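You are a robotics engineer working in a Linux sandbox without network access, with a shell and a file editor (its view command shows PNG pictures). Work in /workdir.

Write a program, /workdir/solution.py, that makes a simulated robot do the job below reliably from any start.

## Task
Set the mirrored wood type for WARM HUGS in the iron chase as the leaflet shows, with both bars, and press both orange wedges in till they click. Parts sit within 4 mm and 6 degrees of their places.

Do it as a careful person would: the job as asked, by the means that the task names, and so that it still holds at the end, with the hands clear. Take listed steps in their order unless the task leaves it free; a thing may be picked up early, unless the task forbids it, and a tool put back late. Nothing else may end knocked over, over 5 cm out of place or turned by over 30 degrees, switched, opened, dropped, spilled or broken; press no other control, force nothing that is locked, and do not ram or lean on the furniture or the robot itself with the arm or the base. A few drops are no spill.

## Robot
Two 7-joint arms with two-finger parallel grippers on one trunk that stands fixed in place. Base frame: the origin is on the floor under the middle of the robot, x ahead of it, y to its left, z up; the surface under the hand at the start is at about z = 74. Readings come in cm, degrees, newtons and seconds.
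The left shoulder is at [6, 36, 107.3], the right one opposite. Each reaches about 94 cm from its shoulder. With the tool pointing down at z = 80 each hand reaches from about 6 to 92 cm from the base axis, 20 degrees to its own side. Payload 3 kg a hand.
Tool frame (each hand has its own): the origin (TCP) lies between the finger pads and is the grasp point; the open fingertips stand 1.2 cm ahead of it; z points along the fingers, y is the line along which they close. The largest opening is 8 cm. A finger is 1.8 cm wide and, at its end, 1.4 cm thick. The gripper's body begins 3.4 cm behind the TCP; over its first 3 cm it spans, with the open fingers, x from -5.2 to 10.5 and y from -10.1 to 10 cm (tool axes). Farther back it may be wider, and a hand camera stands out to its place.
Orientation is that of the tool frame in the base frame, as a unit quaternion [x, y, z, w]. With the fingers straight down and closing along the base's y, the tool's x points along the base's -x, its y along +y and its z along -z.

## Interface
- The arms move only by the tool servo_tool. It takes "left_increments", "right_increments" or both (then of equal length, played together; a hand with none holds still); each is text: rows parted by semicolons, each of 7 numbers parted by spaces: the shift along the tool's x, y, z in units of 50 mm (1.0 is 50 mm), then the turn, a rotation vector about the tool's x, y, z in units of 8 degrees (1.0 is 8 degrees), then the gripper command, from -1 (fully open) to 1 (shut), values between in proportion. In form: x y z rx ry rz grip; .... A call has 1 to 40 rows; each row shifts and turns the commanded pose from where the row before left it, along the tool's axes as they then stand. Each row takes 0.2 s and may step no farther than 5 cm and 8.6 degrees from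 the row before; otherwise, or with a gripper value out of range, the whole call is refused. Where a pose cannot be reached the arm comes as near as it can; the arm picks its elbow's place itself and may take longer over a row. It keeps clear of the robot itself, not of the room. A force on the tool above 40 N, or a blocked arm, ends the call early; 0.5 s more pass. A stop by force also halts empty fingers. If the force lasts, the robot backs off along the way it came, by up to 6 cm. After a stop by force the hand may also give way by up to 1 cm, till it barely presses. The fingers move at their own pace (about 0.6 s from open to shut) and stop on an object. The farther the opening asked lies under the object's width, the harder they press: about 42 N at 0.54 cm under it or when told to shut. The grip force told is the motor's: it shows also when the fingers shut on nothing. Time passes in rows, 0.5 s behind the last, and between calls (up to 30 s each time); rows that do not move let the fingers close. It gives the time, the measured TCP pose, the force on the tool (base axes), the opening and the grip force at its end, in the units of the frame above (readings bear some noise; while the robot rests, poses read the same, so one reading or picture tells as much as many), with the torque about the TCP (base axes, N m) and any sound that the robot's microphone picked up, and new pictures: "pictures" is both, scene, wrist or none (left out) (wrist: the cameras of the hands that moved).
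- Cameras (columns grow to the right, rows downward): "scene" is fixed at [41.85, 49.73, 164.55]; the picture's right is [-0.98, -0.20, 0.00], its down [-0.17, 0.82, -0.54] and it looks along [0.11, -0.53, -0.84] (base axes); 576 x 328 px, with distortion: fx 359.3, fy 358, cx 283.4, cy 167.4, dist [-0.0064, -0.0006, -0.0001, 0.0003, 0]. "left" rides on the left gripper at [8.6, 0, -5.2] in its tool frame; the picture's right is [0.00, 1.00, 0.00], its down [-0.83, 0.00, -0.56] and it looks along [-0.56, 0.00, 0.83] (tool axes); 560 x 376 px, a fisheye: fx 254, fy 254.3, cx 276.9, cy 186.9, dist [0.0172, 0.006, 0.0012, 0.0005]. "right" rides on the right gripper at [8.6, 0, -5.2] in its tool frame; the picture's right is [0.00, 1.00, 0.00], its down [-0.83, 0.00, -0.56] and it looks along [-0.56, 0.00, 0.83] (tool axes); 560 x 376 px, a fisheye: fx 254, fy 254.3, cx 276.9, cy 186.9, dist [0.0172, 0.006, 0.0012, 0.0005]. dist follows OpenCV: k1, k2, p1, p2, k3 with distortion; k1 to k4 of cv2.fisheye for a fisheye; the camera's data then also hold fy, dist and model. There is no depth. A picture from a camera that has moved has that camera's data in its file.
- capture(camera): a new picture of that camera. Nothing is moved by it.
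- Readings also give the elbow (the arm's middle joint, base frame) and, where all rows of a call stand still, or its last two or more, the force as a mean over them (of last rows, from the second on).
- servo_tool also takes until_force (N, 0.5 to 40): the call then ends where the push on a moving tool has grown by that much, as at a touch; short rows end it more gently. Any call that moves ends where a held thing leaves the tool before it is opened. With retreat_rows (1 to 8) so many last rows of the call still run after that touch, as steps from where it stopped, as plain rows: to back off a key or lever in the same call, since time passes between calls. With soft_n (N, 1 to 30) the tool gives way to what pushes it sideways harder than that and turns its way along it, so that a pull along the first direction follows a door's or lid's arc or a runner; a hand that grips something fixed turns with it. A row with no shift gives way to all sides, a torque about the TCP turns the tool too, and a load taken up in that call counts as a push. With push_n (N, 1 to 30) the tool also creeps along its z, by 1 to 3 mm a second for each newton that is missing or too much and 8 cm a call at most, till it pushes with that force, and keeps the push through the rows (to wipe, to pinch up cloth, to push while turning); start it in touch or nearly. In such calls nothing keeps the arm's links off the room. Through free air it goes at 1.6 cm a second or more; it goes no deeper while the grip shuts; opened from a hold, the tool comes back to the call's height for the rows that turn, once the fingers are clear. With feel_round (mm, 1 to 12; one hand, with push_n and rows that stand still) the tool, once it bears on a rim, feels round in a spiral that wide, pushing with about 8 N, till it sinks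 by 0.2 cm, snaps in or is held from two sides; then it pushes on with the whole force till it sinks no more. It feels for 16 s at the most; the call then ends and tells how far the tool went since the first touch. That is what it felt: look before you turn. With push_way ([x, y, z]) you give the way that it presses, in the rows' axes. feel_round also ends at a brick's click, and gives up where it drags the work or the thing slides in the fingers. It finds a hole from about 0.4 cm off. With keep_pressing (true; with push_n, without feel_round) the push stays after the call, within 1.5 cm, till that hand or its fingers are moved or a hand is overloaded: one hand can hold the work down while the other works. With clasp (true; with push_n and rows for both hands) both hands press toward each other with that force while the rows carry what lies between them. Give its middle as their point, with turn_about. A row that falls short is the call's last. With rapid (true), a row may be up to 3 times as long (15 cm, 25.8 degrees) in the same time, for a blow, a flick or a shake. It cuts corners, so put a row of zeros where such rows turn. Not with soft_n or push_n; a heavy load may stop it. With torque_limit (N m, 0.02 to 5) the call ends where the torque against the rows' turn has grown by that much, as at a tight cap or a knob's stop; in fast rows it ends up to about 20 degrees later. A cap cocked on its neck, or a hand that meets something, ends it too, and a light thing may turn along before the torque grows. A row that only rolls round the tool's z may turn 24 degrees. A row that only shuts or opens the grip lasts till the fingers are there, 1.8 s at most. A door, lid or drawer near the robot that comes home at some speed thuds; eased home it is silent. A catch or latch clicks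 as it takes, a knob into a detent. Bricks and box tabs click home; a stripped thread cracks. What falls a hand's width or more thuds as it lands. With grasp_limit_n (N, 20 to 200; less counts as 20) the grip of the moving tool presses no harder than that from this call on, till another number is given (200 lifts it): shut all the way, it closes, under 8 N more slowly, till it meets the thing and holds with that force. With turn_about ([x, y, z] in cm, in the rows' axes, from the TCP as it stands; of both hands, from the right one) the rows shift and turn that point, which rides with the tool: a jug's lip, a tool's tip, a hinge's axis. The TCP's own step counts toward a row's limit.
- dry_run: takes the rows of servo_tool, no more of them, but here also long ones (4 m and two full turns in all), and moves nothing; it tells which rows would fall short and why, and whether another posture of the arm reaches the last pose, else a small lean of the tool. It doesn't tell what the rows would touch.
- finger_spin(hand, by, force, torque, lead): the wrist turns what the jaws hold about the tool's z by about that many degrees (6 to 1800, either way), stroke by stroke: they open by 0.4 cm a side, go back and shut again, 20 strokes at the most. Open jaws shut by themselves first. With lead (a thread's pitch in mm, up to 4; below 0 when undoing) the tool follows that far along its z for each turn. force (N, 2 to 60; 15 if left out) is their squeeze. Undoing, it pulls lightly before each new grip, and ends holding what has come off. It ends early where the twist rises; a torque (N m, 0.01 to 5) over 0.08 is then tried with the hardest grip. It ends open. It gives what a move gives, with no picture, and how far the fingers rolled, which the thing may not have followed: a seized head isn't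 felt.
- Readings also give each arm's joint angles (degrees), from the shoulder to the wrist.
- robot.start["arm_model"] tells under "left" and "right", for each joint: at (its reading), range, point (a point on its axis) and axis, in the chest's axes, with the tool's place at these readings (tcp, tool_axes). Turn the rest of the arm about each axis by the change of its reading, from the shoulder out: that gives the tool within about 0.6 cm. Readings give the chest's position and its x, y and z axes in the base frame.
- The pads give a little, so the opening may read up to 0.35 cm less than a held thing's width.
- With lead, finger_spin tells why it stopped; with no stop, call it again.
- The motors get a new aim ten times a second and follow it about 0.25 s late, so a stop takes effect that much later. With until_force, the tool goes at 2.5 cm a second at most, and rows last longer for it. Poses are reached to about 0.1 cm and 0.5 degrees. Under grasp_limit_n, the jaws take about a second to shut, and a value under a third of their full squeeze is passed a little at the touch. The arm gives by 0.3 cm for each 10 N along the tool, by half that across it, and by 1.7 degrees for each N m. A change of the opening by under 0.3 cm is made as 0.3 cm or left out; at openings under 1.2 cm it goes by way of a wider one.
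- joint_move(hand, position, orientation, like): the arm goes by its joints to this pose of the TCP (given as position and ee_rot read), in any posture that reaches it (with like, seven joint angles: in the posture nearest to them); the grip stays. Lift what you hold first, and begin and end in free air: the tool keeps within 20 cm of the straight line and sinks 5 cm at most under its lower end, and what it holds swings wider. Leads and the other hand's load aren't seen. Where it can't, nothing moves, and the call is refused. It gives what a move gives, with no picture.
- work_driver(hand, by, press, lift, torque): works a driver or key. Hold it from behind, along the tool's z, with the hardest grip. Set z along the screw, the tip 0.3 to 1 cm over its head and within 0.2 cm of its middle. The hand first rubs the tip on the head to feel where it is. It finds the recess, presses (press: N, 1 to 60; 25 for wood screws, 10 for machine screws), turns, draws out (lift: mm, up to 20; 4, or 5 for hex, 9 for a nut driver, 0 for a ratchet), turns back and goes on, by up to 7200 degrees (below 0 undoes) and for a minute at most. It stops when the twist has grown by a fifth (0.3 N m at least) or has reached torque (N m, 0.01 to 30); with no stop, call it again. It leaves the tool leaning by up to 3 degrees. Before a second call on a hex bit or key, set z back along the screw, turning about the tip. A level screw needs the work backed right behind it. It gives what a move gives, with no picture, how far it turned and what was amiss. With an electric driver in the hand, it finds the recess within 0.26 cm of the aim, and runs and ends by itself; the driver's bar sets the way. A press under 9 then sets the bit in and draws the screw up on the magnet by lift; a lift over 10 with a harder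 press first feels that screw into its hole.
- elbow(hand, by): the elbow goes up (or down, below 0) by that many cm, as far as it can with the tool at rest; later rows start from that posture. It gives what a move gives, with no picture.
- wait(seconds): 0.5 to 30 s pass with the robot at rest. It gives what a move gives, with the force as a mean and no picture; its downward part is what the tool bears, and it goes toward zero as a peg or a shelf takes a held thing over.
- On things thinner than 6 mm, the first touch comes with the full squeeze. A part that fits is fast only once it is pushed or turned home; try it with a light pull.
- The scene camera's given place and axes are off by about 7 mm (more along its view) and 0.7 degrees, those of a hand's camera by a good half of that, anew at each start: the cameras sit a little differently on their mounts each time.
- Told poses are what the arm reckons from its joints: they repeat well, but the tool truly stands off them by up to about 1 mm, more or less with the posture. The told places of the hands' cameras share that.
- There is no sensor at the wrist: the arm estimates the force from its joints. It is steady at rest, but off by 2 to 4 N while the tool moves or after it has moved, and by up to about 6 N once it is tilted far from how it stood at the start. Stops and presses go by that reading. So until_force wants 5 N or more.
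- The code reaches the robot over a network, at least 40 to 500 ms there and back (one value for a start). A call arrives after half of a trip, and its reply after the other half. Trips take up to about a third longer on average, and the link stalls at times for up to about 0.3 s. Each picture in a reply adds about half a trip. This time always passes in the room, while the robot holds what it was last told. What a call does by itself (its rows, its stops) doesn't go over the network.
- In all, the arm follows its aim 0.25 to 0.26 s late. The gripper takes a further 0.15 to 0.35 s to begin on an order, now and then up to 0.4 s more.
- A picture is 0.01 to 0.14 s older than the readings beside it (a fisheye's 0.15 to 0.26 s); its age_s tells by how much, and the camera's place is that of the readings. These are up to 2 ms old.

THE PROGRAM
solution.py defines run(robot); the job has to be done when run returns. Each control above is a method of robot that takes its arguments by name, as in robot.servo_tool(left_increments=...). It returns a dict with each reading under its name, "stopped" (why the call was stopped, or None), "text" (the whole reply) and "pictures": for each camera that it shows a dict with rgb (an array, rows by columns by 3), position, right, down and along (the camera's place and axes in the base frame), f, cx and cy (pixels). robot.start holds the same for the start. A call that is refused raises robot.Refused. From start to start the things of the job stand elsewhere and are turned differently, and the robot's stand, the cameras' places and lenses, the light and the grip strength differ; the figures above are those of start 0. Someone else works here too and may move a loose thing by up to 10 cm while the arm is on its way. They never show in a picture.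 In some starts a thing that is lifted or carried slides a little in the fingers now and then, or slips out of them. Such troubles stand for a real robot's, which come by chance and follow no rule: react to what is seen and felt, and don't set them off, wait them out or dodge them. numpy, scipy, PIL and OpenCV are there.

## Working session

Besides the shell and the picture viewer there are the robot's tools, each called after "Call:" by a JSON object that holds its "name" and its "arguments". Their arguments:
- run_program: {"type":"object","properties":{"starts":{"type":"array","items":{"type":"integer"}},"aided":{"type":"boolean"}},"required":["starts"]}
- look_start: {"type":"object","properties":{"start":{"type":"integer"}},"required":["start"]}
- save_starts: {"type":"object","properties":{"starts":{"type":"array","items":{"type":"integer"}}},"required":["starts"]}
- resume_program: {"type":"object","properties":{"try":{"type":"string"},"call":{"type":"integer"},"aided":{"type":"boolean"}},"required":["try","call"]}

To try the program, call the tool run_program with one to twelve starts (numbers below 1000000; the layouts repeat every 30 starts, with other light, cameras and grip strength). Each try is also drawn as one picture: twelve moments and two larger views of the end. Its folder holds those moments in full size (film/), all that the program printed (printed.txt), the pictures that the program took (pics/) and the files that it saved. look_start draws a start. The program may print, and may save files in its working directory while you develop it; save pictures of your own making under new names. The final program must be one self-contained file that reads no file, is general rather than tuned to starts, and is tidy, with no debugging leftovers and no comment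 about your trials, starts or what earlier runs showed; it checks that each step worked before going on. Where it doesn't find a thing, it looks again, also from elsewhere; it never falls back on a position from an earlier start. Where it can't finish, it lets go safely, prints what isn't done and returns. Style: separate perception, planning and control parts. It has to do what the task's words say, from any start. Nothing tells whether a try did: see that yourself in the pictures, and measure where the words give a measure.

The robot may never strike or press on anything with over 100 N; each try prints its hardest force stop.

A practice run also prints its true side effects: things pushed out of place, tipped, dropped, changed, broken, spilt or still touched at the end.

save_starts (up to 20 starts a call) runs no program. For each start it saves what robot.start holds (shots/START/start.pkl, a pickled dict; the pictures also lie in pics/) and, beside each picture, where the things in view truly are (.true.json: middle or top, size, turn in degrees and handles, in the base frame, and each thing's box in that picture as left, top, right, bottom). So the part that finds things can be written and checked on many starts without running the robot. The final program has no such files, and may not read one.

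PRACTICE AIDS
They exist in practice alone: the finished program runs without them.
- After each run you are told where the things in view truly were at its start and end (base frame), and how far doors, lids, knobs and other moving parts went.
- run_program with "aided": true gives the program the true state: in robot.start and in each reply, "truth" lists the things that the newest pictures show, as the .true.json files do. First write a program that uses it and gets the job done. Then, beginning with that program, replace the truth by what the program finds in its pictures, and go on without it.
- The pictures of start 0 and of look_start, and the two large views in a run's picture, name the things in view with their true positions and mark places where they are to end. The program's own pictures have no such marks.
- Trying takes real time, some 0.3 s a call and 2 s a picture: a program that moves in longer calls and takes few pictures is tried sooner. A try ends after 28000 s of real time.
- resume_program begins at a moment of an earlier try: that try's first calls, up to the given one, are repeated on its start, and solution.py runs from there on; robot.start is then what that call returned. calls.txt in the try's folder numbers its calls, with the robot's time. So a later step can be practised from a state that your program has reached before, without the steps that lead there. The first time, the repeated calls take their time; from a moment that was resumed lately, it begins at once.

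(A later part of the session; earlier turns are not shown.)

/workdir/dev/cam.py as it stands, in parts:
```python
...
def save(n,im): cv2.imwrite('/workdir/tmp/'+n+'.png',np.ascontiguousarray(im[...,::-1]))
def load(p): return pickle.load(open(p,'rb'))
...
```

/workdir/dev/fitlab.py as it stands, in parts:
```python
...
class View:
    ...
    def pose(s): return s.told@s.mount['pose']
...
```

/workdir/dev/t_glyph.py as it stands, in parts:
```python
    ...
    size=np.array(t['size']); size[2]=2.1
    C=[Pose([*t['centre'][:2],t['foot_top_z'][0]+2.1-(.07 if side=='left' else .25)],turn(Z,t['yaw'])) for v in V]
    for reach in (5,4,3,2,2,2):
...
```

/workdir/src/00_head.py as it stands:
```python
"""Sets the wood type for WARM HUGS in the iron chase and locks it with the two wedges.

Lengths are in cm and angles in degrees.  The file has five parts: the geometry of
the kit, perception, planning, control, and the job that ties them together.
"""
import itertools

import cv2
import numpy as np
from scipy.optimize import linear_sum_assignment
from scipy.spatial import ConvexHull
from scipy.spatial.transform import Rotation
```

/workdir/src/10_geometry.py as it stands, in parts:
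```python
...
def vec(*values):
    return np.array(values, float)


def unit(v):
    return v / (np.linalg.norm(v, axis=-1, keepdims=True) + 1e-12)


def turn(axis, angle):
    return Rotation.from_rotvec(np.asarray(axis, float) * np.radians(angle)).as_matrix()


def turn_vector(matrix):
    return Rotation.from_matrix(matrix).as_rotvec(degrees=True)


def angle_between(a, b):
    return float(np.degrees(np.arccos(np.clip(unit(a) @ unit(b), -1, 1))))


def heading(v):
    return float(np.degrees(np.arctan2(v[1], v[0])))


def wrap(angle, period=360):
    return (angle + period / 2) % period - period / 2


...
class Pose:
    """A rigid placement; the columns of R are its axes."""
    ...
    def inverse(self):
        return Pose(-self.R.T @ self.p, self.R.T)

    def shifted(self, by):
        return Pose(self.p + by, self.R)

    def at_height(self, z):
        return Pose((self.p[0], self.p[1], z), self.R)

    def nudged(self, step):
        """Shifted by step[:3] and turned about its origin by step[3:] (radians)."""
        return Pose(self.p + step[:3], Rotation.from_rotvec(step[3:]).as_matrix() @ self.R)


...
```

View /workdir/tmp/a.png

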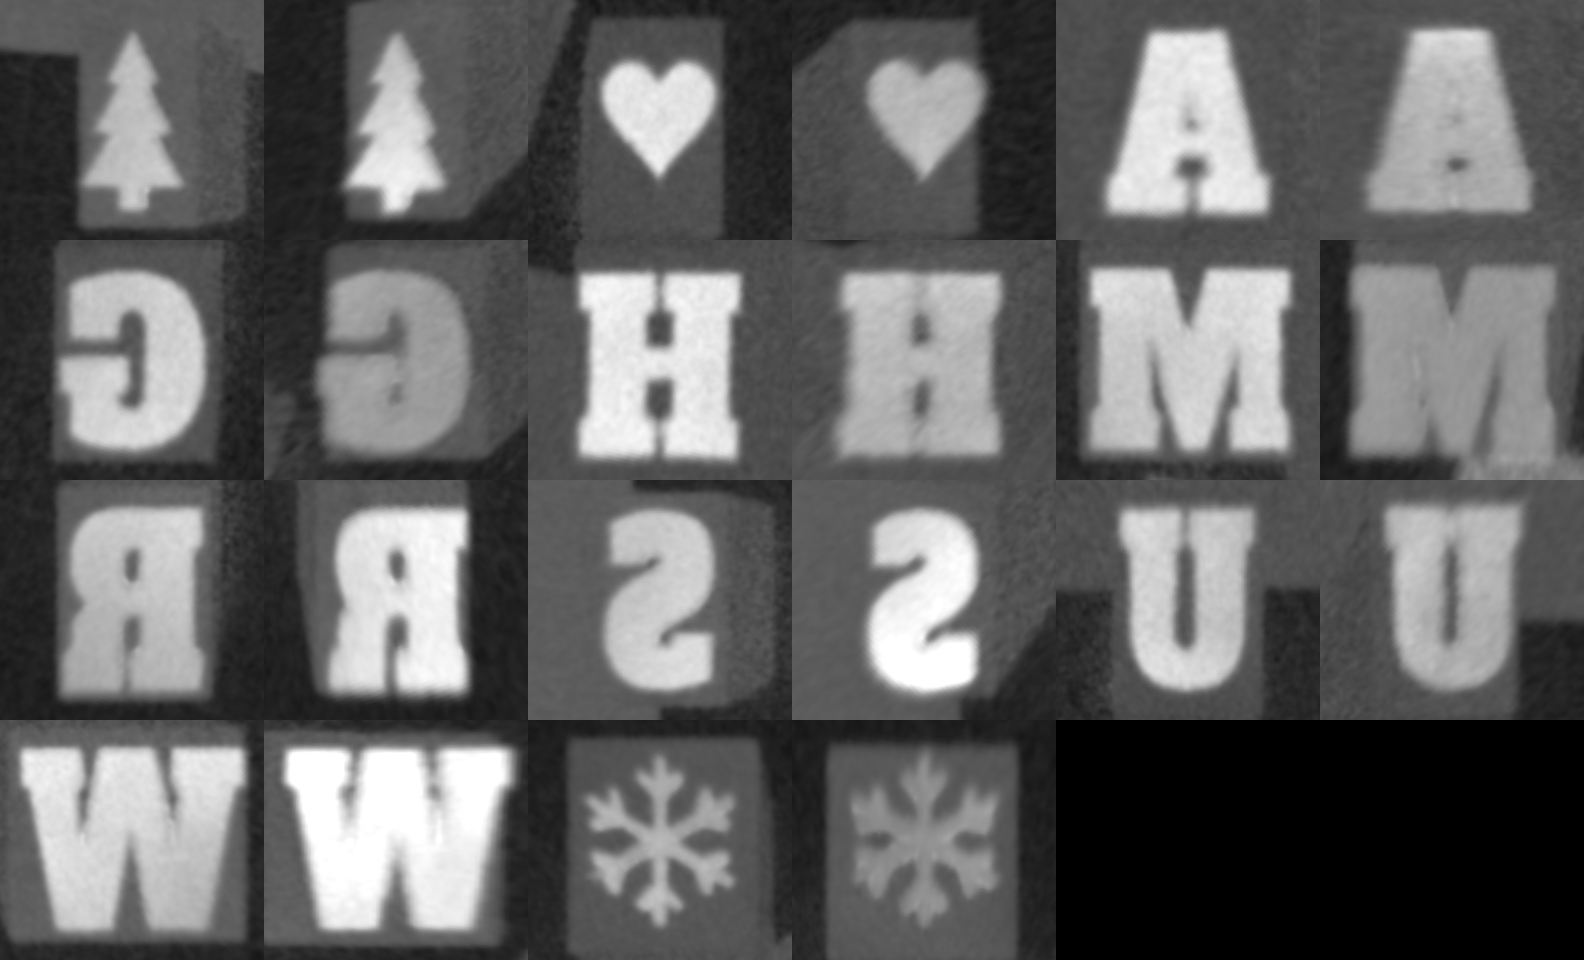

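```bash
cd /workdir && cat > dev/ctl0.py <<'E'
import pickle
DOWN = np.diag([-1.0, 1.0, -1.0])
def upright(yaw): return turn(Z,yaw)@DOWN
def split(R):
    axis=np.cross(-Z,R[:,2]); swing=unit(axis)*angle_between(-Z,R[:,2])
    return swing, heading(-(turn(swing,1).T@R)[:,0])
class Arm:
    def __init__(s,robot,side):
        s.robot,s.side=robot,side; s.sign=1 if side=='left' else -1; s.asked=8.0
        s.read(robot.start); s.aim=s.pose; s.doubt=0.02**2; s.n=0
    def read(s,o):
        s.o=o; s.pose=Pose(o[s.side+'_position'],Rotation.from_quat(o[s.side+'_ee_rot']).as_matrix())
        s.force=np.array(o[s.side+'_ft_force']); s.opening=o[s.side+'_gripper_width']
    def unwrapped(s,pose):
        mid=heading(pose.p-vec(6,36*s.sign,0))-45*s.sign
        return mid+wrap(split(pose.R)[1]-mid)
    def path(s,a,b,step):
        sa,sb=split(a.R)[0],split(b.R)[0]; ya,yb=s.unwrapped(a),s.unwrapped(b)
        n=max(1,int(np.ceil(max(np.linalg.norm(b.p-a.p)/step,(np.linalg.norm(sb-sa)+abs(yb-ya))/8))))
        return [Pose(a.p+(b.p-a.p)*t,turn(sa+(sb-sa)*t,1)@upright(ya+(yb-ya)*t)) for t in np.arange(1,n+1)/n]
    def text(s,poses):
        rows=[]
        for a,b in zip(poses,poses[1:]):
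            d=a.inverse()@b; rows.append(' '.join('%.6f'%v for v in (*d.p/5,*turn_vector(d.R)/8,1-s.asked/4)))
        return '; '.join(rows)
    def move(s,*way,step=4.0,hold=0,tag='',**kw):
        poses=[s.aim]
        for w in way: poses+=s.path(poses[-1],w,step)
        poses+=[poses[-1]]*hold
        for i in range(0,len(poses)-1,40):
            part=poses[i:i+41]
            o=s.robot.servo_tool(**{s.side+'_increments':s.text(part)},**kw); s.read(o)
            s.aim=part[-1]; off=s.pose.p-s.aim.p
            if o['stopped'] or np.linalg.norm(off)>.6:
                s.aim=s.pose; s.doubt=.05**2; break
            s.doubt+=(.002*np.linalg.norm(part[-1].p-part[0].p))**2
            if np.linalg.norm(s.force)<5:
                g=s.doubt/(s.doubt+.045**2); s.doubt*=1-g
                s.aim=s.aim.nudged(np.r_[g*off,np.radians(turn_vector(s.pose.R@s.aim.R.T))*.15])
        extra=[l for l in o['text'].split('\n') if 'sound' in l or 'click' in l or 'short' in l or 'left the' in l]
        if tag or o['stopped'] or extra or np.linalg.norm(s.pose.p-poses[-1].p)>.2:
            print(s.side[0],tag,poses[-1].p.round(2),(s.pose.p-poses[-1].p).round(2),turn_vector(s.pose.R@poses[-1].R.T).round(1),'F',s.force,'w',s.opening,o[s.side+'_grip_force'],(o['stopped'] or '')[:70],extra)
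        return o
    def grip(s,w,tag='',**kw):
        s.asked=w; return s.move(hold=1,tag=tag,**kw)
    def shot(s,name):
        s.move(hold=1)
        o=s.robot.capture(camera=s.side); s.n+=1
        pickle.dump((o['pictures'][s.side],s.pose.p,s.pose.R,o.get('truth'),s.opening),open(name+'.pkl','wb'))
        return o.get('truth')
E
cat src/00_head.py src/10_geometry.py dev/ctl0.py > solution.py && cat >> solution.py <<'E'
ROWS=[[('heart',2.2),('letter m',3.6),('letter r',2.6),('letter a',3.0),('letter w',4.0)],[('snowflake',3.2),('letter s',2.1),('letter g',2.7),('letter u',2.5),('letter h',2.9),('fir',2.0)]]
def run(robot):
    A={1:Arm(robot,'left'),-1:Arm(robot,'right')}
    T={t['name']:t for t in robot.start['truth']}
    C=vec(65.3,3,75.0); cur=[None]
    def park(a): a.move(a.aim.at_height(max(90,a.aim.p[2])),Pose((38,42*a.sign,103),upright(-20*a.sign)))
    def use(sg):
        if cur[0] and cur[0]!=sg: park(A[cur[0]])
        cur[0]=sg; return A[sg]
    def report(a,name,tag):
        tr=a.shot(tag+'_'+name.replace(' ','_'))
        for t in tr:
            if t['name']==name: print('   TRUTH',name,t['centre'],t['yaw'],t['tilt'])
    def pick(a,p,yaw,width,name):
        g=Pose(p,upright(yaw)); a.asked=width+1.4
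        a.move(a.aim.at_height(84),g.at_height(84),g.at_height(p[2]+2)); a.move(g,step=1,tag='down'); a.grip(width-.8,'grip'); a.move(g.at_height(81),step=2)
        return g
    for a in A.values(): park(a)
    print(robot.dry_run(left_increments='0 0 0 0 0 0 -1; -14 0 2 0 0 0 -1'))
    for r,row in enumerate(ROWS):
        y=7.8
        for k,(n,w) in enumerate(row):
            t=T[n+' block']; c=np.array(t['centre']); yaw=t['yaw']; top=t['foot_top_z'][0]+2.1
            a=use(1 if c[1]>0 else -1); print('=====',n)
            if n=='letter u':
                g=pick(a,vec(*c[:2],top+1.2-1.2),yaw+90,w,n); c=vec(52,8,0); yaw=-90
                a.move(Pose((52,8,81),upright(0)),Pose((52,8,76.75),upright(0))); a.grip(w+1.4); a.move(a.aim.at_height(82))
            over=.8 if r==0 else .6
            py=-90*a.sign; gy=py+wrap(yaw+90)
            mid=heading(c-vec(6,36*a.sign,0))-45*a.sign
            if abs(wrap(gy-mid))>155: py+=180; gy+=180; print('other yaw')
            pick(a,vec(*c[:2],top+1.2-over),gy,3.6,n)
            goal=Pose(C+vec(3.8-4.8*r,y-w/2,2.1+1.2-over),upright(py)); y-=w
            drop=.12 if r==0 else over+.2+.1
            start=goal.shifted(vec(-.25,-.25,0))
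            a.move(start.at_height(81)); report(a,n+' block','hover')
            if k==len(row)-1:
                a.move(start.shifted(Z*1.45),step=.5,tag='high'); a.move(goal.shifted(vec(-.25,.15,1.45)),step=.08,tag='side',until_force=7)
                a.move(a.aim.at_height(goal.p[2]+drop),step=.2,tag='low',until_force=8)
            else:
                a.move(start.shifted(Z*2.5),step=1); a.move(start.shifted(Z*drop),step=.3,tag='low',until_force=8)
            a.move(goal.shifted(vec(.12,.12,drop)),step=.1,tag='push',hold=1)
            a.move(Pose(a.pose.p,goal.R),tag='relax')
            a.grip(4.0,'open'); a.move(a.aim.at_height(81),step=1); report(a,n+' block','after')
        n=['brown reglet bar','blue foot stick'][r]; t=T[n]; c=np.array(t['centre']); a=use(1 if c[1]>0 else -1); print('=====',n)
        gy=-45*a.sign+wrap(t['yaw']+45*a.sign,180); over=.6
        pick(a,vec(*c[:2],76.3+1.2-over),gy,1.2,n)
        goal=Pose(C+vec(1.4-4.8*r,0,1.7+1.2-over),upright(-90*a.sign)); drop=2.3+.1-1.7+over
        a.move(goal.at_height(81).shifted(-.3*X)); report(a,n,'hover')
        low=Pose(goal.p+vec(-.2,-.25*a.sign,drop+.1),turn(X,-4*a.sign)@goal.R)
        a.move(low,step=.3,tag='low',until_force=8); report(a,n,'low')
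        a.move(low.shifted(vec(0,.45*a.sign,0)),step=.08,tag='side',until_force=6)
        a.move(a.aim.shifted(vec(.2,0,0)),step=.08,tag='fwd',until_force=6)
        a.grip(1.8,'open'); a.move(a.aim.at_height(81),step=1); report(a,n,'after')
    for a in A.values(): park(a)
E
```

```text
(no output)
```

Call:
{"name": "run_program", "arguments": {"starts": [3], "aided": true}}

```text
start 3: the program ran to its end; ended at 323 s after 218 calls; force stops 1, the hardest at 40 N; side effects: none; picture: runs/007_start3/film.png
truly, at the start (base frame, cm): letter w block middle [72.5, -15.6, 75.8], turned 43.0 degrees; letter a block middle [82.0, 32.8, 75.2], turned 140.0 degrees; letter r block middle [47.8, -22.3, 75.8], turned 110.0 degrees; letter m block middle [54.6, 37.8, 75.8], turned 73.0 degrees; heart block middle [68.3, 36.6, 75.8], turned -71.0 degrees; brown reglet bar middle [50.5, 25.9, 75.4], turned -131.0 degrees; fir block middle [64.9, -31.7, 75.8], turned -175.0 degrees; letter h block middle [78.2, 38.6, 75.8], turned 103.0 degrees; letter u block middle [76.7, 15.7, 75.8], turned -91.0 degrees; letter g block middle [71.5, 20.3, 75.8], turned 109.0 degrees; letter s block middle [76.7, -22.0, 75.8], turned 174.0 degrees; snowflake block middle [44.9, 16.0, 75.8], turned -121.0 degrees; blue foot stick middle [47.7, -6.4, 75.4], turned -107.0 degrees; orange quoin wedge middle [59.8, 37.1, 75.3], turned -131.0 degrees; orange quoin wedge middle [64.9, -23.7, 75.3], turned -124.0 degrees; iron chase middle [65.3, 3.0, 75.4], turned -90.0 degrees
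truly, at the end (base frame, cm): letter w block middle [69.3, -2.6, 76.2], turned -90.0 degrees; letter a block middle [69.3, 0.9, 76.2], turned -90.0 degrees; letter r block middle [69.3, 3.7, 76.2], turned -90.0 degrees; letter m block middle [69.3, 6.8, 76.2], turned -90.0 degrees; heart block middle [69.3, 9.7, 76.2], turned -90.0 degrees; brown reglet bar middle [66.9, 3.0, 75.8], turned -90.0 degrees; fir block middle [64.3, -3.7, 76.2], turned -91.0 degrees; letter h block middle [64.5, -1.1, 76.2], turned -90.0 degrees; letter u block middle [64.5, 1.6, 76.2], turned -90.0 degrees; letter g block middle [64.5, 4.2, 76.2], turned -90.0 degrees; letter s block middle [64.4, 6.6, 76.2], turned -90.0 degrees; snowflake block middle [64.4, 9.2, 76.2], turned -90.0 degrees; blue foot stick middle [61.9, 3.0, 75.8], turned -90.0 degrees; orange quoin wedge middle [59.9, 37.1, 75.3], turned -128.0 degrees; orange quoin wedge middle [64.9, -23.7, 75.3], turned -124.0 degrees
0.9] w 3.48 30.9  []
l open [64.3   1.53 78.55] [0.01 0.   0.02] [ 0.2  0.2 -0. ] F [ 0.8 -1.9  1.4] w 4.0 0.4  []
   TRUTH letter u block [64.4, 1.5, 76.2] -90.0 0
===== letter h
l down [78.2 38.6 77.3] [-0.03 -0.09  0.01] [-0.3  0.1  0.1] F [-1.3  0.9 -1.3] w 4.97 0.1  []
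l grip [78.19 38.56 77.3 ] [0.03 0.03 0.01] [-0.1  0.1  0.1] F [-1.   0.1 -1. ] w 3.48 32.2  []
   TRUTH letter h block [64.1, -1.4, 79.4] -90.0 0
l low [64.05 -1.4  78.6 ] [-0.03 -0.05 -0.05] [ 0.2  0.  -0. ] F [-2.  -1.3  0.7] w 3.48 31.3  []
l push [64.42 -1.03 78.6 ] [-0.03 -0.15 -0.03] [-0.2 -0.  -0. ] F [-1.4 -2.6  1.5] w 3.48 31.4  []
l relax [64.39 -1.18 78.57] [-0.01 -0.02 -0.02] [ 0.1 -0.1 -0. ] F [-1.  -0.8  0.6] w 3.48 31.4  []
l open [64.39 -1.18 78.57] [-0.01 -0.01  0.  ] [ 0.1 -0.1 -0. ] F [-2.  -1.  -0.2] w 3.97 0.0  []
   TRUTH letter h block [64.5, -1.2, 76.2] -91.0 0
===== fir
r down [ 64.9 -31.7  77.3] [-0.06  0.   -0.02] [0.2 0.4 0.2] F [-0.7 -0.6 -0.2] w 4.97 0.1  []
r grip [ 64.87 -31.7   77.29] [-0.03  0.01 -0.01] [0.2 0.3 0.1] F [-0.7 -0.7 -0.2] w 3.51 31.3  []
   TRUTH fir block [64.1, -3.8, 79.2] -90.0 0
r high [64.05 -3.85 79.15] [ 0.07 -0.01 -0.04] [-0.1  0.1  0.2] F [-1.1  0.1 -0.1] w 3.48 30.8  []
r side [64.05 -3.45 79.15] [ 0.02 -0.11 -0.03] [-0.2  0.1  0.2] F [-0.7 -4.5 -0.1] w 3.48 30.5  []
r low [64.05 -3.47 78.6 ] [ 0.05 -0.09  0.1 ] [-0.   0.1  0.1] F [-0.9 -5.4  1.3] w 3.48 30.7  []
r push [64.42 -3.48 78.6 ] [-0.04 -0.05 -0.01] [-0.2  0.2  0.2] F [-2.2 -4.8 -0.1] w 3.48 30.6  []
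r relax [64.38 -3.53 78.59] [0. 0. 0.] [-0.2  0.2  0.2] F [-2.  -4.  -0.1] w 3.48 30.7  []
r open [64.38 -3.53 78.59] [0.05 0.07 0.  ] [-0.1  0.1  0.1] F [ 0.  -1.8 -0.6] w 4.0 0.1  []
   TRUTH fir block [64.3, -3.7, 76.2] -91.0 0
===== blue foot stick
r down [47.7 -6.4 76.9] [ 0.01  0.03 -0.03] [-0.3 -0.   0. ] F [-0.4 -2.2  0.1] w 2.59 0.1  []
r grip [47.7  -6.39 76.89] [ 0.01  0.02 -0.  ] [-0.2 -0.   0. ] F [-0.2 -2.   0.1] w 1.11 23.8  []
   TRUTH blue foot stick [61.7, 2.9, 79.6] -90.0 1
r low [61.7   3.25 78.7 ] [-0.03  0.   -0.01] [ 0.2  0.  -0.2] F [-2.8 -0.9 -0.5] w 1.11 23.3  []
   TRUTH blue foot stick [61.7, 3.3, 77.2] -90.0 4
r side [61.7  2.8 78.7] [0.04 0.01 0.03] [ 0.2  0.  -0.2] F [-0.9 -1.2  0.1] w 1.11 24.0  []
r fwd [61.91  2.8  78.7 ] [-0.04 -0.02  0.01] [ 0.2  0.  -0.2] F [-0.8 -0.4 -0.4] w 1.11 23.7  []
r open [61.9   2.8  78.71] [-0.03 -0.02  0.  ] [ 0.2  0.  -0.2] F [-0.8 -0.7 -0.3] w 1.81 0.0  []
   TRUTH blue foot stick [61.9, 3.0, 75.8] -90.0 0
```

```bash
cd /workdir; cut -c1-200 runs/007_start3/printed.txt | grep -v -e ' down ' -e relax | sed 's/  */ /g'
```

```text
{'stopped': None, 'text': 'left hand would fall short: row 2 (row 2: the arm is stretched; short by 19.8 cm and 0.0 degrees; no clear posture reaches the last pose from here)', 'left hand would fall s
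===== heart
l grip [68.31 36.61 77.11] [0. 0.01 0. ] [ 0.1 -0. -0. ] F [-0.3 -1.3 0.6] w 3.51 31.6 []
 TRUTH heart block [68.8, 9.4, 79.6] -90.0 0
l low [68.85 9.45 77.62] [-0.01 0.01 0.02] [ 0.2 0. -0.1] F [-0.2 -1.5 0.7] w 3.51 31.3 []
l push [69.22 9.82 77.62] [-0.14 -0.11 0.02] [ 0.1 0.2 -0.3] F [-3.7 -2.7 0.8] w 3.51 32.1 []
l open [69.08 9.71 77.64] [-0.01 0.01 -0.01] [ 0.1 0. -0.1] F [ 1.1 -1.3 0. ] w 4.02 0.1 []
 TRUTH heart block [69.1, 9.7, 76.2] -90.0 0
===== letter m
l grip [54.6 37.81 77.14] [0.02 0.02 0.1 ] [-0.1 0. 0.4] F [ 0.9 -2.7 3.1] w 3.51 31.3 []
 TRUTH letter m block [69.0, 6.6, 79.5] -89.0 1
l low [68.85 6.55 77.62] [-0.01 -0.01 0.02] [ 0.1 0.2 -0. ] F [-1. -2. 0.3] w 3.51 31.8 []
l push [69.22 6.92 77.62] [-0.15 -0.2 0.02] [-0. 0.3 -0.2] F [-4.6 -4.8 1.2] w 3.51 31.5 []
l open [69.07 6.72 77.64] [-0.01 -0.01 0. ] [-0. 0.1 -0.1] F [-1.3 -1.9 0.6] w 4.02 0.0 []
 TRUTH letter m block [69.1, 6.8, 76.2] -90.0 0
===== letter r
r grip [ 47.8 -22.31 77.1 ] [ 0.02 -0.02 0. ] [-0. -0.1 0. ] F [ 0. -0.5 0.7] w 3.51 31.2 []
 TRUTH letter r block [69.0, 3.3, 79.6] -90.0 0
r low [68.85 3.45 77.62] [0. 0.03 0.01] [ 0.1 -0.1 0.2] F [-0.1 -0.4 -1. ] w 3.51 32.1 []
r push [69.22 3.82 77.62] [-0.15 -0.04 -0.03] [0. 0.2 0.2] F [-3.6 -3.7 0.2] w 3.51 31.8 []
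r open [69.07 3.78 77.59] [-0.01 -0.01 0. ] [ 0.1 -0. 0.1] F [ 0.6 -1. -0.3] w 4.02 0.0 []
 TRUTH letter r block [69.1, 3.7, 76.2] -90.0 0
===== letter a
other yaw
l grip [82.01 32.82 76.46] [ 0.03 0.01 -0.04] [-0.1 -0.2 0.1] F [-1. -1.4 -0.5] w 3.51 31.2 []
 TRUTH letter a block [68.9, 0.7, 79.4] -90.0 1
l low [68.85 0.65 77.62] [ 0. -0.03 0.16] [0.1 0.1 0.2] F [-1.5 -1.4 4.6] w 3.48 30.3 []
l push [69.22 1.02 77.62] [-0.13 -0.21 0.17] [-0. 0.2 -0. ] F [-2.3 -3.1 3.6] w 3.48 30.6 []
l open [69.09 0.81 77.79] [-0.01 0.01 -0.01] [0.1 0.1 0.1] F [ 0.2 -2. -0.2] w 4.0 0.1 []
 TRUTH letter a block [69.1, 0.9, 76.2] -90.0 0
===== letter w
other yaw
r grip [ 72.5 -15.6 77.09] [-0.03 -0.06 -0. ] [-0.1 -0. 0.1] F [-0.4 -1.2 -0.1] w 3.51 31.8 []
 TRUTH letter w block [68.9, -2.9, 79.7] -90.0 0
r high [68.85 -2.85 78.95] [ 0. 0.01 -0.02] [ 0.2 -0. 0.3] F [-1. -1.4 -0.7] w 3.51 31.3 []
r side [68.85 -2.45 78.95] [-0.04 -0.07 0. ] [ 0. 0. -0.3] F [ 0.5 -3.2 -0.4] w 3.51 31.6 []
r low [68.84 -2.46 77.62] [-0.05 -0.06 -0.02] [ 0.2 -0. -0.1] F [-0.6 -2.1 -0.2] w 3.51 31.3 []
r push [69.22 -2.48 77.62] [-0.14 -0.02 -0.02] [0. 0.2 0. ] F [-4.2 -2.8 1. ] w 3.51 31.4 []
r open [69.08 -2.5 77.6 ] [-0.01 -0.01 0. ] [ 0. 0. -0.1] F [-0.1 0.1 0.1] w 4.02 0.2 []
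 TRUTH letter w block [69.1, -2.6, 76.2] -90.0 0
===== brown reglet bar
l grip [50.49 25.93 76.93] [0.04 0.05 0.03] [0.1 0. 0. ] F [-0.9 -3.1 0. ] w 1.11 23.2 []
 TRUTH brown reglet bar [66.5, 3.0, 79.3] -90.0 0
l low [66.5 2.75 78.7 ] [0.02 0.06 0.06] [ 0.2 -0.2 -0.1] F [-1.7 -0.8 0.1] w 1.11 23.2 []
 TRUTH brown reglet bar [66.6, 2.6, 77.1] -90.0 4
l side [66.5 3.2 78.7] [ 0.09 -0.06 0.03] [ 0.2 -0.2 -0.1] F [-0.3 -0.4 -0.8] w 1.11 24.0 []
l fwd [66.72 3.19 78.71] [-0.05 0.05 -0.04] [ 0.2 -0.2 -0.1] F [-2.9 -0.6 -2.2] w 1.11 23.5 []
l open [66.71 3.2 78.7 ] [ 0.05 -0.02 0.01] [ 0.1 -0.2 -0.1] F [-1.3 -2.1 -1.5] w 1.81 0.1 []
 TRUTH brown reglet bar [66.7, 3.0, 75.8] -90.0 0
===== snowflake
l grip [44.89 16. 77.29] [-0.03 0. -0.01] [ 0. 0. -0.] F [-0.2 -1.7 -0.4] w 3.51 32.1 []
 TRUTH snowflake block [64.1, 9.0, 79.4] -90.0 0
l low [64.05 8.95 78.6 ] [-0.01 -0.03 -0.03] [-0.2 0.1 0.2] F [ 0.2 -0.2 -0.4] w 3.51 32.0 []
l push [64.42 9.32 78.6 ] [-0.08 -0.14 -0.02] [-0. 0.3 -0. ] F [-4.6 -3.5 0.2] w 3.51 31.4 []
l open [64.34 9.18 78.58] [-0.02 0. 0. ] [0.2 0.1 0.1] F [-0.3 -0.8 0.2] w 4.02 0.1 []
 TRUTH snowflake block [64.3, 9.2, 76.2] -90.0 0
===== letter s
r grip [ 76.69 -22.01 77.3 ] [-0.02 -0.04 -0. ] [-0.2 0. -0.1] F [ 0.2 -0.6 -0.5] w 3.48 31.3 []
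 TRUTH letter s block [64.1, 6.2, 79.5] -90.0 0
r low [64.05 6.3 78.6 ] [ 0.01 -0.05 0.02] [0.1 0.1 0.2] F [0. 0.3 1. ] w 3.48 31.3 []
r push [64.42 6.67 78.6 ] [-0.12 -0.08 -0.07] [0. 0.2 0.2] F [-5.5 -3.4 0.6] w 3.48 30.7 []
r open [64.3 6.59 78.53] [-0.04 -0.02 0. ] [ 0.1 -0.3 -0. ] F [-1.3 -1.4 0.1] w 3.86 0.1 stopped in row 1 (right hand): the force on the tool passed its limit []
 TRUTH letter s block [64.3, 6.5, 76.2] -90.0 0
===== letter g
other yaw
l grip [71.49 20.32 77.28] [-0.03 -0.01 -0.02] [0.1 0.2 0.2] F [-0.6 -2.2 -1.3] w 3.51 31.5 []
 TRUTH letter g block [64.1, 4.1, 79.5] -90.0 0
l low [64.05 3.9 78.6 ] [-0.03 -0.05 -0.02] [ 0.2 -0. 0.2] F [-0.6 -2.9 0. ] w 3.51 31.4 []
l push [64.42 4.27 78.6 ] [-0.16 -0.17 0.01] [-0.2 -0. 0.2] F [-0.2 -6.9 -0.5] w 3.51 31.7 []
l open [64.26 4.1 78.61] [-0.05 -0.04 -0. ] [-0.1 -0.1 0.1] F [ 0.1 -2.4 -0.1] w 4.02 0.1 []
 TRUTH letter g block [64.3, 4.1, 76.2] -89.0 0
===== letter u
l grip [76.7 15.68 76.71] [ 0. -0.04 -0.08] [ 0.3 -0. -0.1] F [ 0.2 -1.2 0.3] w 2.43 31.6 []
l grip [52. 7.99 77.31] [-0.02 -0.01 0. ] [-0.3 0. -0. ] F [-1.3 -2.7 -0.1] w 3.48 31.2 []
 TRUTH letter u block [64.0, 1.4, 79.4] -90.0 0
l low [64.05 1.3 78.6 ] [-0.02 0.01 -0.01] [ 0.1 -0.2 -0. ] F [-0.9 -0.5 -0.1] w 3.48 31.5 []
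l push [64.42 1.67 78.6 ] [-0.12 -0.14 -0.05] [ 0.2 0.3 -0.2] F [-0.7 -2.9 1.1] w 3.48 31.6 []
l open [64.3 1.53 78.55] [0.01 0. 0.02] [ 0.2 0.2 -0. ] F [ 0.8 -1.9 1.4] w 4.0 0.4 []
 TRUTH letter u block [64.4, 1.5, 76.2] -90.0 0
===== letter h
l grip [78.19 38.56 77.3 ] [0.03 0.03 0.01] [-0.1 0.1 0.1] F [-1. 0.1 -1. ] w 3.48 32.2 []
 TRUTH letter h block [64.1, -1.4, 79.4] -90.0 0
l low [64.05 -1.4 78.6 ] [-0.03 -0.05 -0.05] [ 0.2 0. -0. ] F [-2. -1.3 0.7] w 3.48 31.3 []
l push [64.42 -1.03 78.6 ] [-0.03 -0.15 -0.03] [-0.2 -0. -0. ] F [-1.4 -2.6 1.5] w 3.48 31.4 []
l open [64.39 -1.18 78.57] [-0.01 -0.01 0. ] [ 0.1 -0.1 -0. ] F [-2. -1. -0.2] w 3.97 0.0 []
 TRUTH letter h block [64.5, -1.2, 76.2] -91.0 0
===== fir
r grip [ 64.87 -31.7 77.29] [-0.03 0.01 -0.01] [0.2 0.3 0.1] F [-0.7 -0.7 -0.2] w 3.51 31.3 []
 TRUTH fir block [64.1, -3.8, 79.2] -90.0 0
r high [64.05 -3.85 79.15] [ 0.07 -0.01 -0.04] [-0.1 0.1 0.2] F [-1.1 0.1 -0.1] w 3.48 30.8 []
r side [64.05 -3.45 79.15] [ 0.02 -0.11 -0.03] [-0.2 0.1 0.2] F [-0.7 -4.5 -0.1] w 3.48 30.5 []
r low [64.05 -3.47 78.6 ] [ 0.05 -0.09 0.1 ] [-0. 0.1 0.1] F [-0.9 -5.4 1.3] w 3.48 30.7 []
r push [64.42 -3.48 78.6 ] [-0.04 -0.05 -0.01] [-0.2 0.2 0.2] F [-2.2 -4.8 -0.1] w 3.48 30.6 []
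r open [64.38 -3.53 78.59] [0.05 0.07 0. ] [-0.1 0.1 0.1] F [ 0. -1.8 -0.6] w 4.0 0.1 []
 TRUTH fir block [64.3, -3.7, 76.2] -91.0 0
===== blue foot stick
r grip [47.7 -6.39 76.89] [ 0.01 0.02 -0. ] [-0.2 -0. 0. ] F [-0.2 -2. 0.1] w 1.11 23.8 []
 TRUTH blue foot stick [61.7, 2.9, 79.6] -90.0 1
r low [61.7 3.25 78.7 ] [-0.03 0. -0.01] [ 0.2 0. -0.2] F [-2.8 -0.9 -0.5] w 1.11 23.3 []
 TRUTH blue foot stick [61.7, 3.3, 77.2] -90.0 4
r side [61.7 2.8 78.7] [0.04 0.01 0.03] [ 0.2 0. -0.2] F [-0.9 -1.2 0.1] w 1.11 24.0 []
r fwd [61.91 2.8 78.7 ] [-0.04 -0.02 0.01] [ 0.2 0. -0.2] F [-0.8 -0.4 -0.4] w 1.11 23.7 []
r open [61.9 2.8 78.71] [-0.03 -0.02 0. ] [ 0.2 0. -0.2] F [-0.8 -0.7 -0.3] w 1.81 0.0 []
 TRUTH blue foot stick [61.9, 3.0, 75.8] -90.0 0
```

```bash
cd /workdir && python3 - <<'E'
import sys,glob,os; sys.path.insert(0,'dev')
from cam import *
for f in sorted(glob.glob('runs/007_start3/after*.pkl'),key=os.path.getmtime):
    tr=load(f)[3]; print(f[-22:],[(t['name'][:9],t['centre'],t['yaw']) for t in tr if t['name'] in('iron chase','letter a block','green project board')])
ims=[load(f'runs/007_start3/{k}.pkl')[0]['rgb'][::-1,::-1] for k in ('hover_letter_a_block','hover_letter_w_block','low_brown_reglet_bar','hover_fir_block','low_blue_foot_stick','after_blue_foot_stick')]
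save('b',np.clip(1.3*np.vstack([np.hstack(ims[i:i+3]) for i in (0,3)]),0,255).astype(np.uint8))
E
head -3 runs/007_start3/printed.txt | cut -c1-900; tail -4 runs/007_start3/calls.txt | cut -c1-200
```

```text
/after_heart_block.pkl [('letter a ', [82.0, 32.8, 75.2], 140.0), ('iron chas', [65.3, 3.0, 75.4], -90.0)]
ter_letter_m_block.pkl [('letter a ', [82.0, 32.8, 75.2], 140.0), ('iron chas', [65.3, 3.0, 75.4], -90.0)]
ter_letter_r_block.pkl [('letter a ', [82.0, 32.8, 75.2], 140.0), ('iron chas', [65.3, 3.0, 75.4], -90.0)]
ter_letter_a_block.pkl [('letter a ', [69.1, 0.9, 76.2], -90.0), ('iron chas', [65.3, 3.0, 75.4], -90.0)]
ter_letter_w_block.pkl [('letter a ', [69.1, 0.9, 76.2], -90.0), ('iron chas', [65.3, 3.0, 75.4], -90.0)]
r_brown_reglet_bar.pkl [('letter a ', [69.1, 0.9, 76.2], -90.0), ('iron chas', [65.3, 3.0, 75.4], -90.0)]
er_snowflake_block.pkl [('letter a ', [69.1, 0.9, 76.2], -90.0), ('iron chas', [65.3, 3.0, 75.4], -90.0)]
ter_letter_s_block.pkl [('letter a ', [69.1, 0.9, 76.2], -90.0), ('iron chas', [65.3, 3.0, 75.4], -90.0)]
ter_letter_g_block.pkl [('letter a ', [69.1, 0.9, 76.2], -90.0), ('iron chas', [65.3, 3.0, 75.4], -90.0)]
ter_letter_u_block.pkl [('letter a ', [69.2, 0.9, 76.2], -90.0), ('iron chas', [65.4, 3.0, 75.4], -90.0)]
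ter_letter_h_block.pkl [('letter a ', [69.3, 0.9, 76.2], -90.0), ('iron chas', [65.5, 3.0, 75.4], -90.0)]
t3/after_fir_block.pkl [('letter a ', [69.3, 0.9, 76.2], -90.0), ('iron chas', [65.5, 3.0, 75.4], -90.0)]
er_blue_foot_stick.pkl [('letter a ', [69.3, 0.9, 76.2], -90.0), ('iron chas', [65.5, 3.0, 75.4], -90.0)]
{'stopped': None, 'text': 'left hand would fall short: row 2 (row 2: the arm is stretched; short by 19.8 cm and 0.0 degrees; no clear posture reaches the last pose from here)', 'left hand would fall short': 'row 2 (row 2: the arm is stretched; short by 19.8 cm and 0.0 degrees; no clear posture reaches the last pose from here)', 'truth': [{'name': 'letter w block', 'centre': [72.5, -15.6, 75.8], 'size': [4.0, 3.6, 2.3], 'yaw': 43.0, 'tilt': 0, 'foot_top_z': [74.6, 76.9]}, {'name': 'letter a block', 'centre': [82.0, 32.8, 75.2], 'size': [3.0, 3.6, 2.3], 'yaw': 140.0, 'tilt': 0, 'foot_top_z': [74.0, 76.3]}, {'name': 'letter r block', 'centre': [47.8, -22.3, 75.8], 'size': [2.6, 3.6, 2.3], 'yaw': 110.0, 'tilt': 0, 'foot_top_z': [74.6, 76.9]}, {'name': 'letter m block', 'centre': [54.6, 37.8, 75.8], 'size': [3.6, 3.6, 2.3], 'yaw': 73.0, 'tilt': 0, 'foot_top_z': [74.6, 76.9]}, {'name': 'heart 
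===== heart
l down [68.3 36.6 77.1] [0.02 0.02 0.02] [ 0.2 -0.1 -0. ] F [-0.4 -1.3  0.7] w 5.0 0.0  []
215 317.3 s servo_tool
216 317.4 s capture
217 318.4 s servo_tool
218 323.1 s servo_tool
```

View /workdir/tmp/b.png

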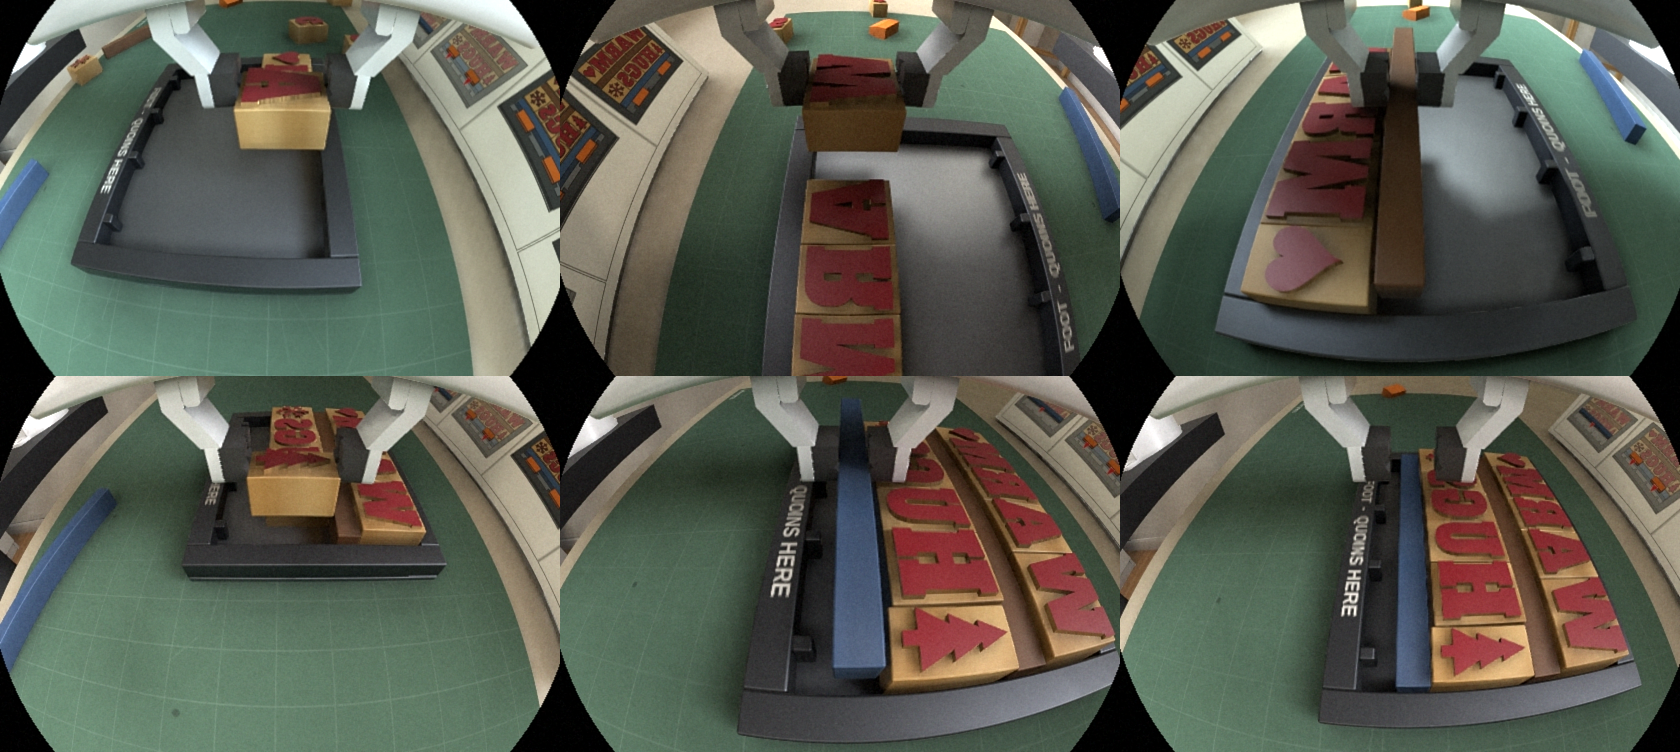

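```bash
cd /workdir && cat src/00_head.py src/10_geometry.py dev/ctl0.py > solution.py && cat >> solution.py <<'E'
def run(robot):
    A={1:Arm(robot,'left'),-1:Arm(robot,'right')}
    C=vec(65.5,3,75.0)
    def park(a): a.move(a.aim.at_height(max(90,a.aim.p[2])),Pose((38,42*a.sign,103),upright(-20*a.sign)))
    def report(a,tag):
        tr=a.shot(tag+a.side)
        print('   TRUTH',tag,[(t['centre'],t['yaw'],t['tilt']) for t in tr if ('wedge' in t['name'] and abs(t['centre'][1]-a.pose.p[1])<7) or 'chase' in t['name'] or 'stick' in t['name']])
    for sg,c,yaw in ((1,(59.9,37.1),-128),(-1,(64.9,-23.7),-124)):
        a=A[sg]; a.asked=5.2
        # tool heading is opposite to the tip
        g=Pose((*c,76.1),upright(yaw+90+180)); S=vec(55,3+22*sg,74.6)
        a.move(g.at_height(84),g.at_height(79)); report(a,'w0'); a.move(g,step=1); a.grip(2.8,'grip'); 
        a.move(g.at_height(80),Pose(S+5.4*Z,upright(0))); a.move(Pose(S+1.55*Z,upright(0)),step=1); a.grip(5.2); a.move(a.aim.at_height(80)); report(a,'w1')
        R=turn(Y,50)@DOWN; g=Pose(S+vec(.6+.25,0,1.56),R)
        a.move(g.shifted(4*Z)); report(a,'w2'); a.move(g,step=.5,tag='tiltdown',until_force=8); a.grip(2.8,'grip'); report(a,'w3')
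        held=a.pose.inverse()@Pose(S+.7*Z,turn(Y,90))
        a.move(g.shifted(6*Z)); 
        slot=C+vec(-4.85,4.2*sg,1.0)
        if sg==1:
            t=Pose(S+1.0*Z+.1*Z,turn(Y,6))@held.inverse()
            a.move(t.shifted(5*Z)); report(a,'w4'); a.move(t,step=.5,tag='stand',until_force=8); report(a,'w5'); a.grip(4.2,'open'); a.move(t.shifted(4*Z),step=1)
            a.asked=5.0; g=Pose(S+vec(-.1,0,2+1.2-.7),upright(0)); a.move(g.shifted(3*Z)); report(a,'w6'); a.move(g,step=1); a.grip(2.8,'grip')
            t=Pose(slot+vec(-.1,0,1.5),upright(0)); a.move(g.at_height(81),t.at_height(81)); report(a,'w7')
            a.move(t.shifted(.55*Z),step=.2,tag='in',until_force=8); report(a,'w8'); a.grip(4.0,'open'); a.move(t.at_height(81)); report(a,'w9')
        else:
            t=Pose(slot+.95*Z)@held.inverse()
            a.move(t.shifted(4*Z)); report(a,'w4'); a.move(t,step=.3,tag='in',until_force=8); report(a,'w5'); a.grip(4.2,'open'); a.move(t.shifted(4*Z),step=1)
            a.move(Pose(slot,upright(0)).at_height(81)); report(a,'w9')
        a.grip(0); p=Pose(slot+vec(-.1,0,2.2),upright(0))
        for dz in (1.0,.7,.5,.4,.3,.2,.1,0,-.1,-.2,-.3,-.4,-.5,-.6,-.7):
            o=a.move(p.shifted(dz*Z),step=.5,tag='press',hold=1)
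            if a.force[2]>24: break
        print(o['text'][-400:])
        a.move(p.at_height(81)); report(a,'w10')
        park(a)
E
```

```text
(no output)
```

Call:
{"name": "resume_program", "arguments": {"try": "007_start3", "call": 218, "aided": true}}

```text
start 3: the program ran to its end; ended at 450 s after 101 calls; force stops 1, the hardest at 40 N; side effects: none; picture: runs/008_start3/film.png
truly, at the start (base frame, cm): letter w block middle [72.5, -15.6, 75.8], turned 43.0 degrees; letter a block middle [82.0, 32.8, 75.2], turned 140.0 degrees; letter r block middle [47.8, -22.3, 75.8], turned 110.0 degrees; letter m block middle [54.6, 37.8, 75.8], turned 73.0 degrees; heart block middle [68.3, 36.6, 75.8], turned -71.0 degrees; brown reglet bar middle [50.5, 25.9, 75.4], turned -131.0 degrees; fir block middle [64.9, -31.7, 75.8], turned -175.0 degrees; letter h block middle [78.2, 38.6, 75.8], turned 103.0 degrees; letter u block middle [76.7, 15.7, 75.8], turned -91.0 degrees; letter g block middle [71.5, 20.3, 75.8], turned 109.0 degrees; letter s block middle [76.7, -22.0, 75.8], turned 174.0 degrees; snowflake block middle [44.9, 16.0, 75.8], turned -121.0 degrees; blue foot stick middle [47.7, -6.4, 75.4], turned -107.0 degrees; orange quoin wedge middle [59.8, 37.1, 75.3], turned -131.0 degrees; orange quoin wedge middle [64.9, -23.7, 75.3], turned -124.0 degrees; iron chase middle [65.3, 3.0, 75.4], turned -90.0 degrees
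truly, at the end (base frame, cm): letter w block middle [69.3, -2.6, 76.2], turned -90.0 degrees; letter a block middle [69.3, 0.9, 76.2], turned -90.0 degrees; letter r block middle [69.3, 3.7, 76.2], turned -90.0 degrees; letter m block middle [69.3, 6.8, 76.2], turned -90.0 degrees; heart block middle [69.3, 9.7, 76.2], turned -90.0 degrees; brown reglet bar middle [66.9, 3.0, 75.8], turned -90.0 degrees; fir block middle [64.5, -3.7, 76.2], turned -90.0 degrees; letter h block middle [64.5, -1.1, 76.2], turned -90.0 degrees; letter u block middle [64.5, 1.6, 76.2], turned -90.0 degrees; letter g block middle [64.5, 4.2, 76.2], turned -90.0 degrees; letter s block middle [64.5, 6.6, 76.2], turned -90.0 degrees; snowflake block middle [64.5, 9.2, 76.2], turned -90.0 degrees; blue foot stick middle [62.1, 3.0, 75.8], turned -90.0 degrees; orange quoin wedge middle [60.6, 7.2, 76.0], turned 90.0 degrees; orange quoin wedge middle [60.7, -1.3, 76.6], turned 91.0 degrees
.0, 1.0, 0.0], [-0.0008, 0.0, 1.0]]
stops so far: 1, the hardest at 40 N
l  [60.55  7.2  81.  ] [-0.1   0.16 -1.44] [0.  0.3 0. ] F [ 0.  -0.4 -0.5] w 0.0 23.8  []
   TRUTH w10 [([62.1, 3.0, 75.8], -90.0, 0), ([60.6, 7.2, 76.0], 90.0, 0)]
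r  [ 64.9 -23.7  79. ] [ 0.08 -0.27  0.07] [ 0.2  0.2 -0.7] F [-0.7 -0.8 -1.7] w 5.21 0.1  []
   TRUTH w0 [([62.1, 3.0, 75.8], -90.0, 0), ([64.9, -23.7, 75.3], -124.0, 90), ([65.5, 3.0, 75.4], -90.0, 0)]
r grip [ 64.9  -23.7   76.09] [ 0.03 -0.03 -0.06] [ 0.2  0.2 -0.2] F [-1.3 -2.6  0.6] w 3.51 31.9  []
   TRUTH w1 [([62.1, 3.0, 75.8], -90.0, 0), ([55.1, -19.0, 75.3], 90.0, 90)]
   TRUTH w2 [([62.1, 3.0, 75.8], -90.0, 0), ([55.1, -19.0, 75.3], 90.0, 90)]
r tiltdown [ 55.85 -19.    76.16] [ 0.    0.   -0.03] [-0.2 -0.1 -0.3] F [-2.3  0.1 -0.2] w 5.21 0.1  []
r grip [ 55.85 -19.    76.16] [0.   0.   0.01] [-0.1  0.1  0.2] F [-2.2  0.9 -0.3] w 3.54 32.0  []
   TRUTH w3 [([62.1, 3.0, 75.8], -90.0, 0), ([55.1, -19.0, 75.3], 90.0, 90)]
   TRUTH w4 [([62.1, 3.0, 75.8], -90.0, 0), ([60.7, -1.3, 80.9], 90.0, 2)]
r in [59.78 -1.2  77.81] [-0.04 -0.09  0.4 ] [-0.   0.2 -0.3] F [-0.3 -1.5  0.9] w 3.51 30.4 stopped in row 14 (right hand): the force on the tool changed by as mu []
   TRUTH w5 [([62.1, 3.0, 75.8], -90.0, 0), ([60.7, -1.3, 77.2], 90.0, 2)]
r open [59.74 -1.28 78.21] [0. 0. 0.] [0. 0. 0.] F [-0.4 -1.5  0.6] w 4.21 0.1  []
   TRUTH w9 [([62.1, 3.0, 75.8], -90.0, 0), ([60.8, -1.4, 76.6], 95.0, 23)]
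r press [60.55 -1.2  79.2 ] [0.04 0.03 0.19] [ 0.2 -0.3  0.1] F [-1.2 -1.   5.1] w 0.0 24.4  []
r press [60.55 -1.2  78.9 ] [0.08 0.04 0.48] [ 0.1 -0.3  0.1] F [-2.5 -2.  10.1] w 0.0 23.9  []
r press [60.55 -1.2  78.7 ] [0.09 0.04 0.67] [ 0.1 -0.3  0.1] F [-3.7 -2.6 14.1] w 0.0 24.1  []
r press [60.55 -1.2  78.6 ] [0.11 0.05 0.73] [-0.5 -0.1  0.1] F [-4.8 -3.4 28.7] w 0.0 23.9  []
]
right_ft_torque: [-0.45, -0.15, 0.13]
right_gripper_width: 0.0
right_grip_force: 23.9
right_joint angles: [63.1, 47.1, -33.2, 101.5, 35.6, 42.6, 11.1]
right_elbow: [22.61, -13.22, 123.82]
right joints allow a turn about the tool's z of: [120.0, -270.0]
chest position: [-0.09, -0.0, 107.31]
chest axes: [[1.0, 0.0, 0.0006], [0.0, 1.0, 0.0], [-0.0006, 0.0, 1.0]]
stops so far: 1, the hardest at 40 N
r  [60.55 -1.2  81.  ] [-0.2  -0.09 -1.47] [0.1 0.2 0.1] F [ 0.5 -0.4  0.3] w 0.0 25.1  []
   TRUTH w10 [([62.1, 3.0, 75.8], -90.0, 0), ([60.7, -1.3, 76.6], 91.0, 21)]
r  [ 38. -42. 103.] [-0.18  0.03 -0.17] [ 0.6 -0.  -0.3] F [-1.  -0.7  0.3] w 0.0 24.2  []
```

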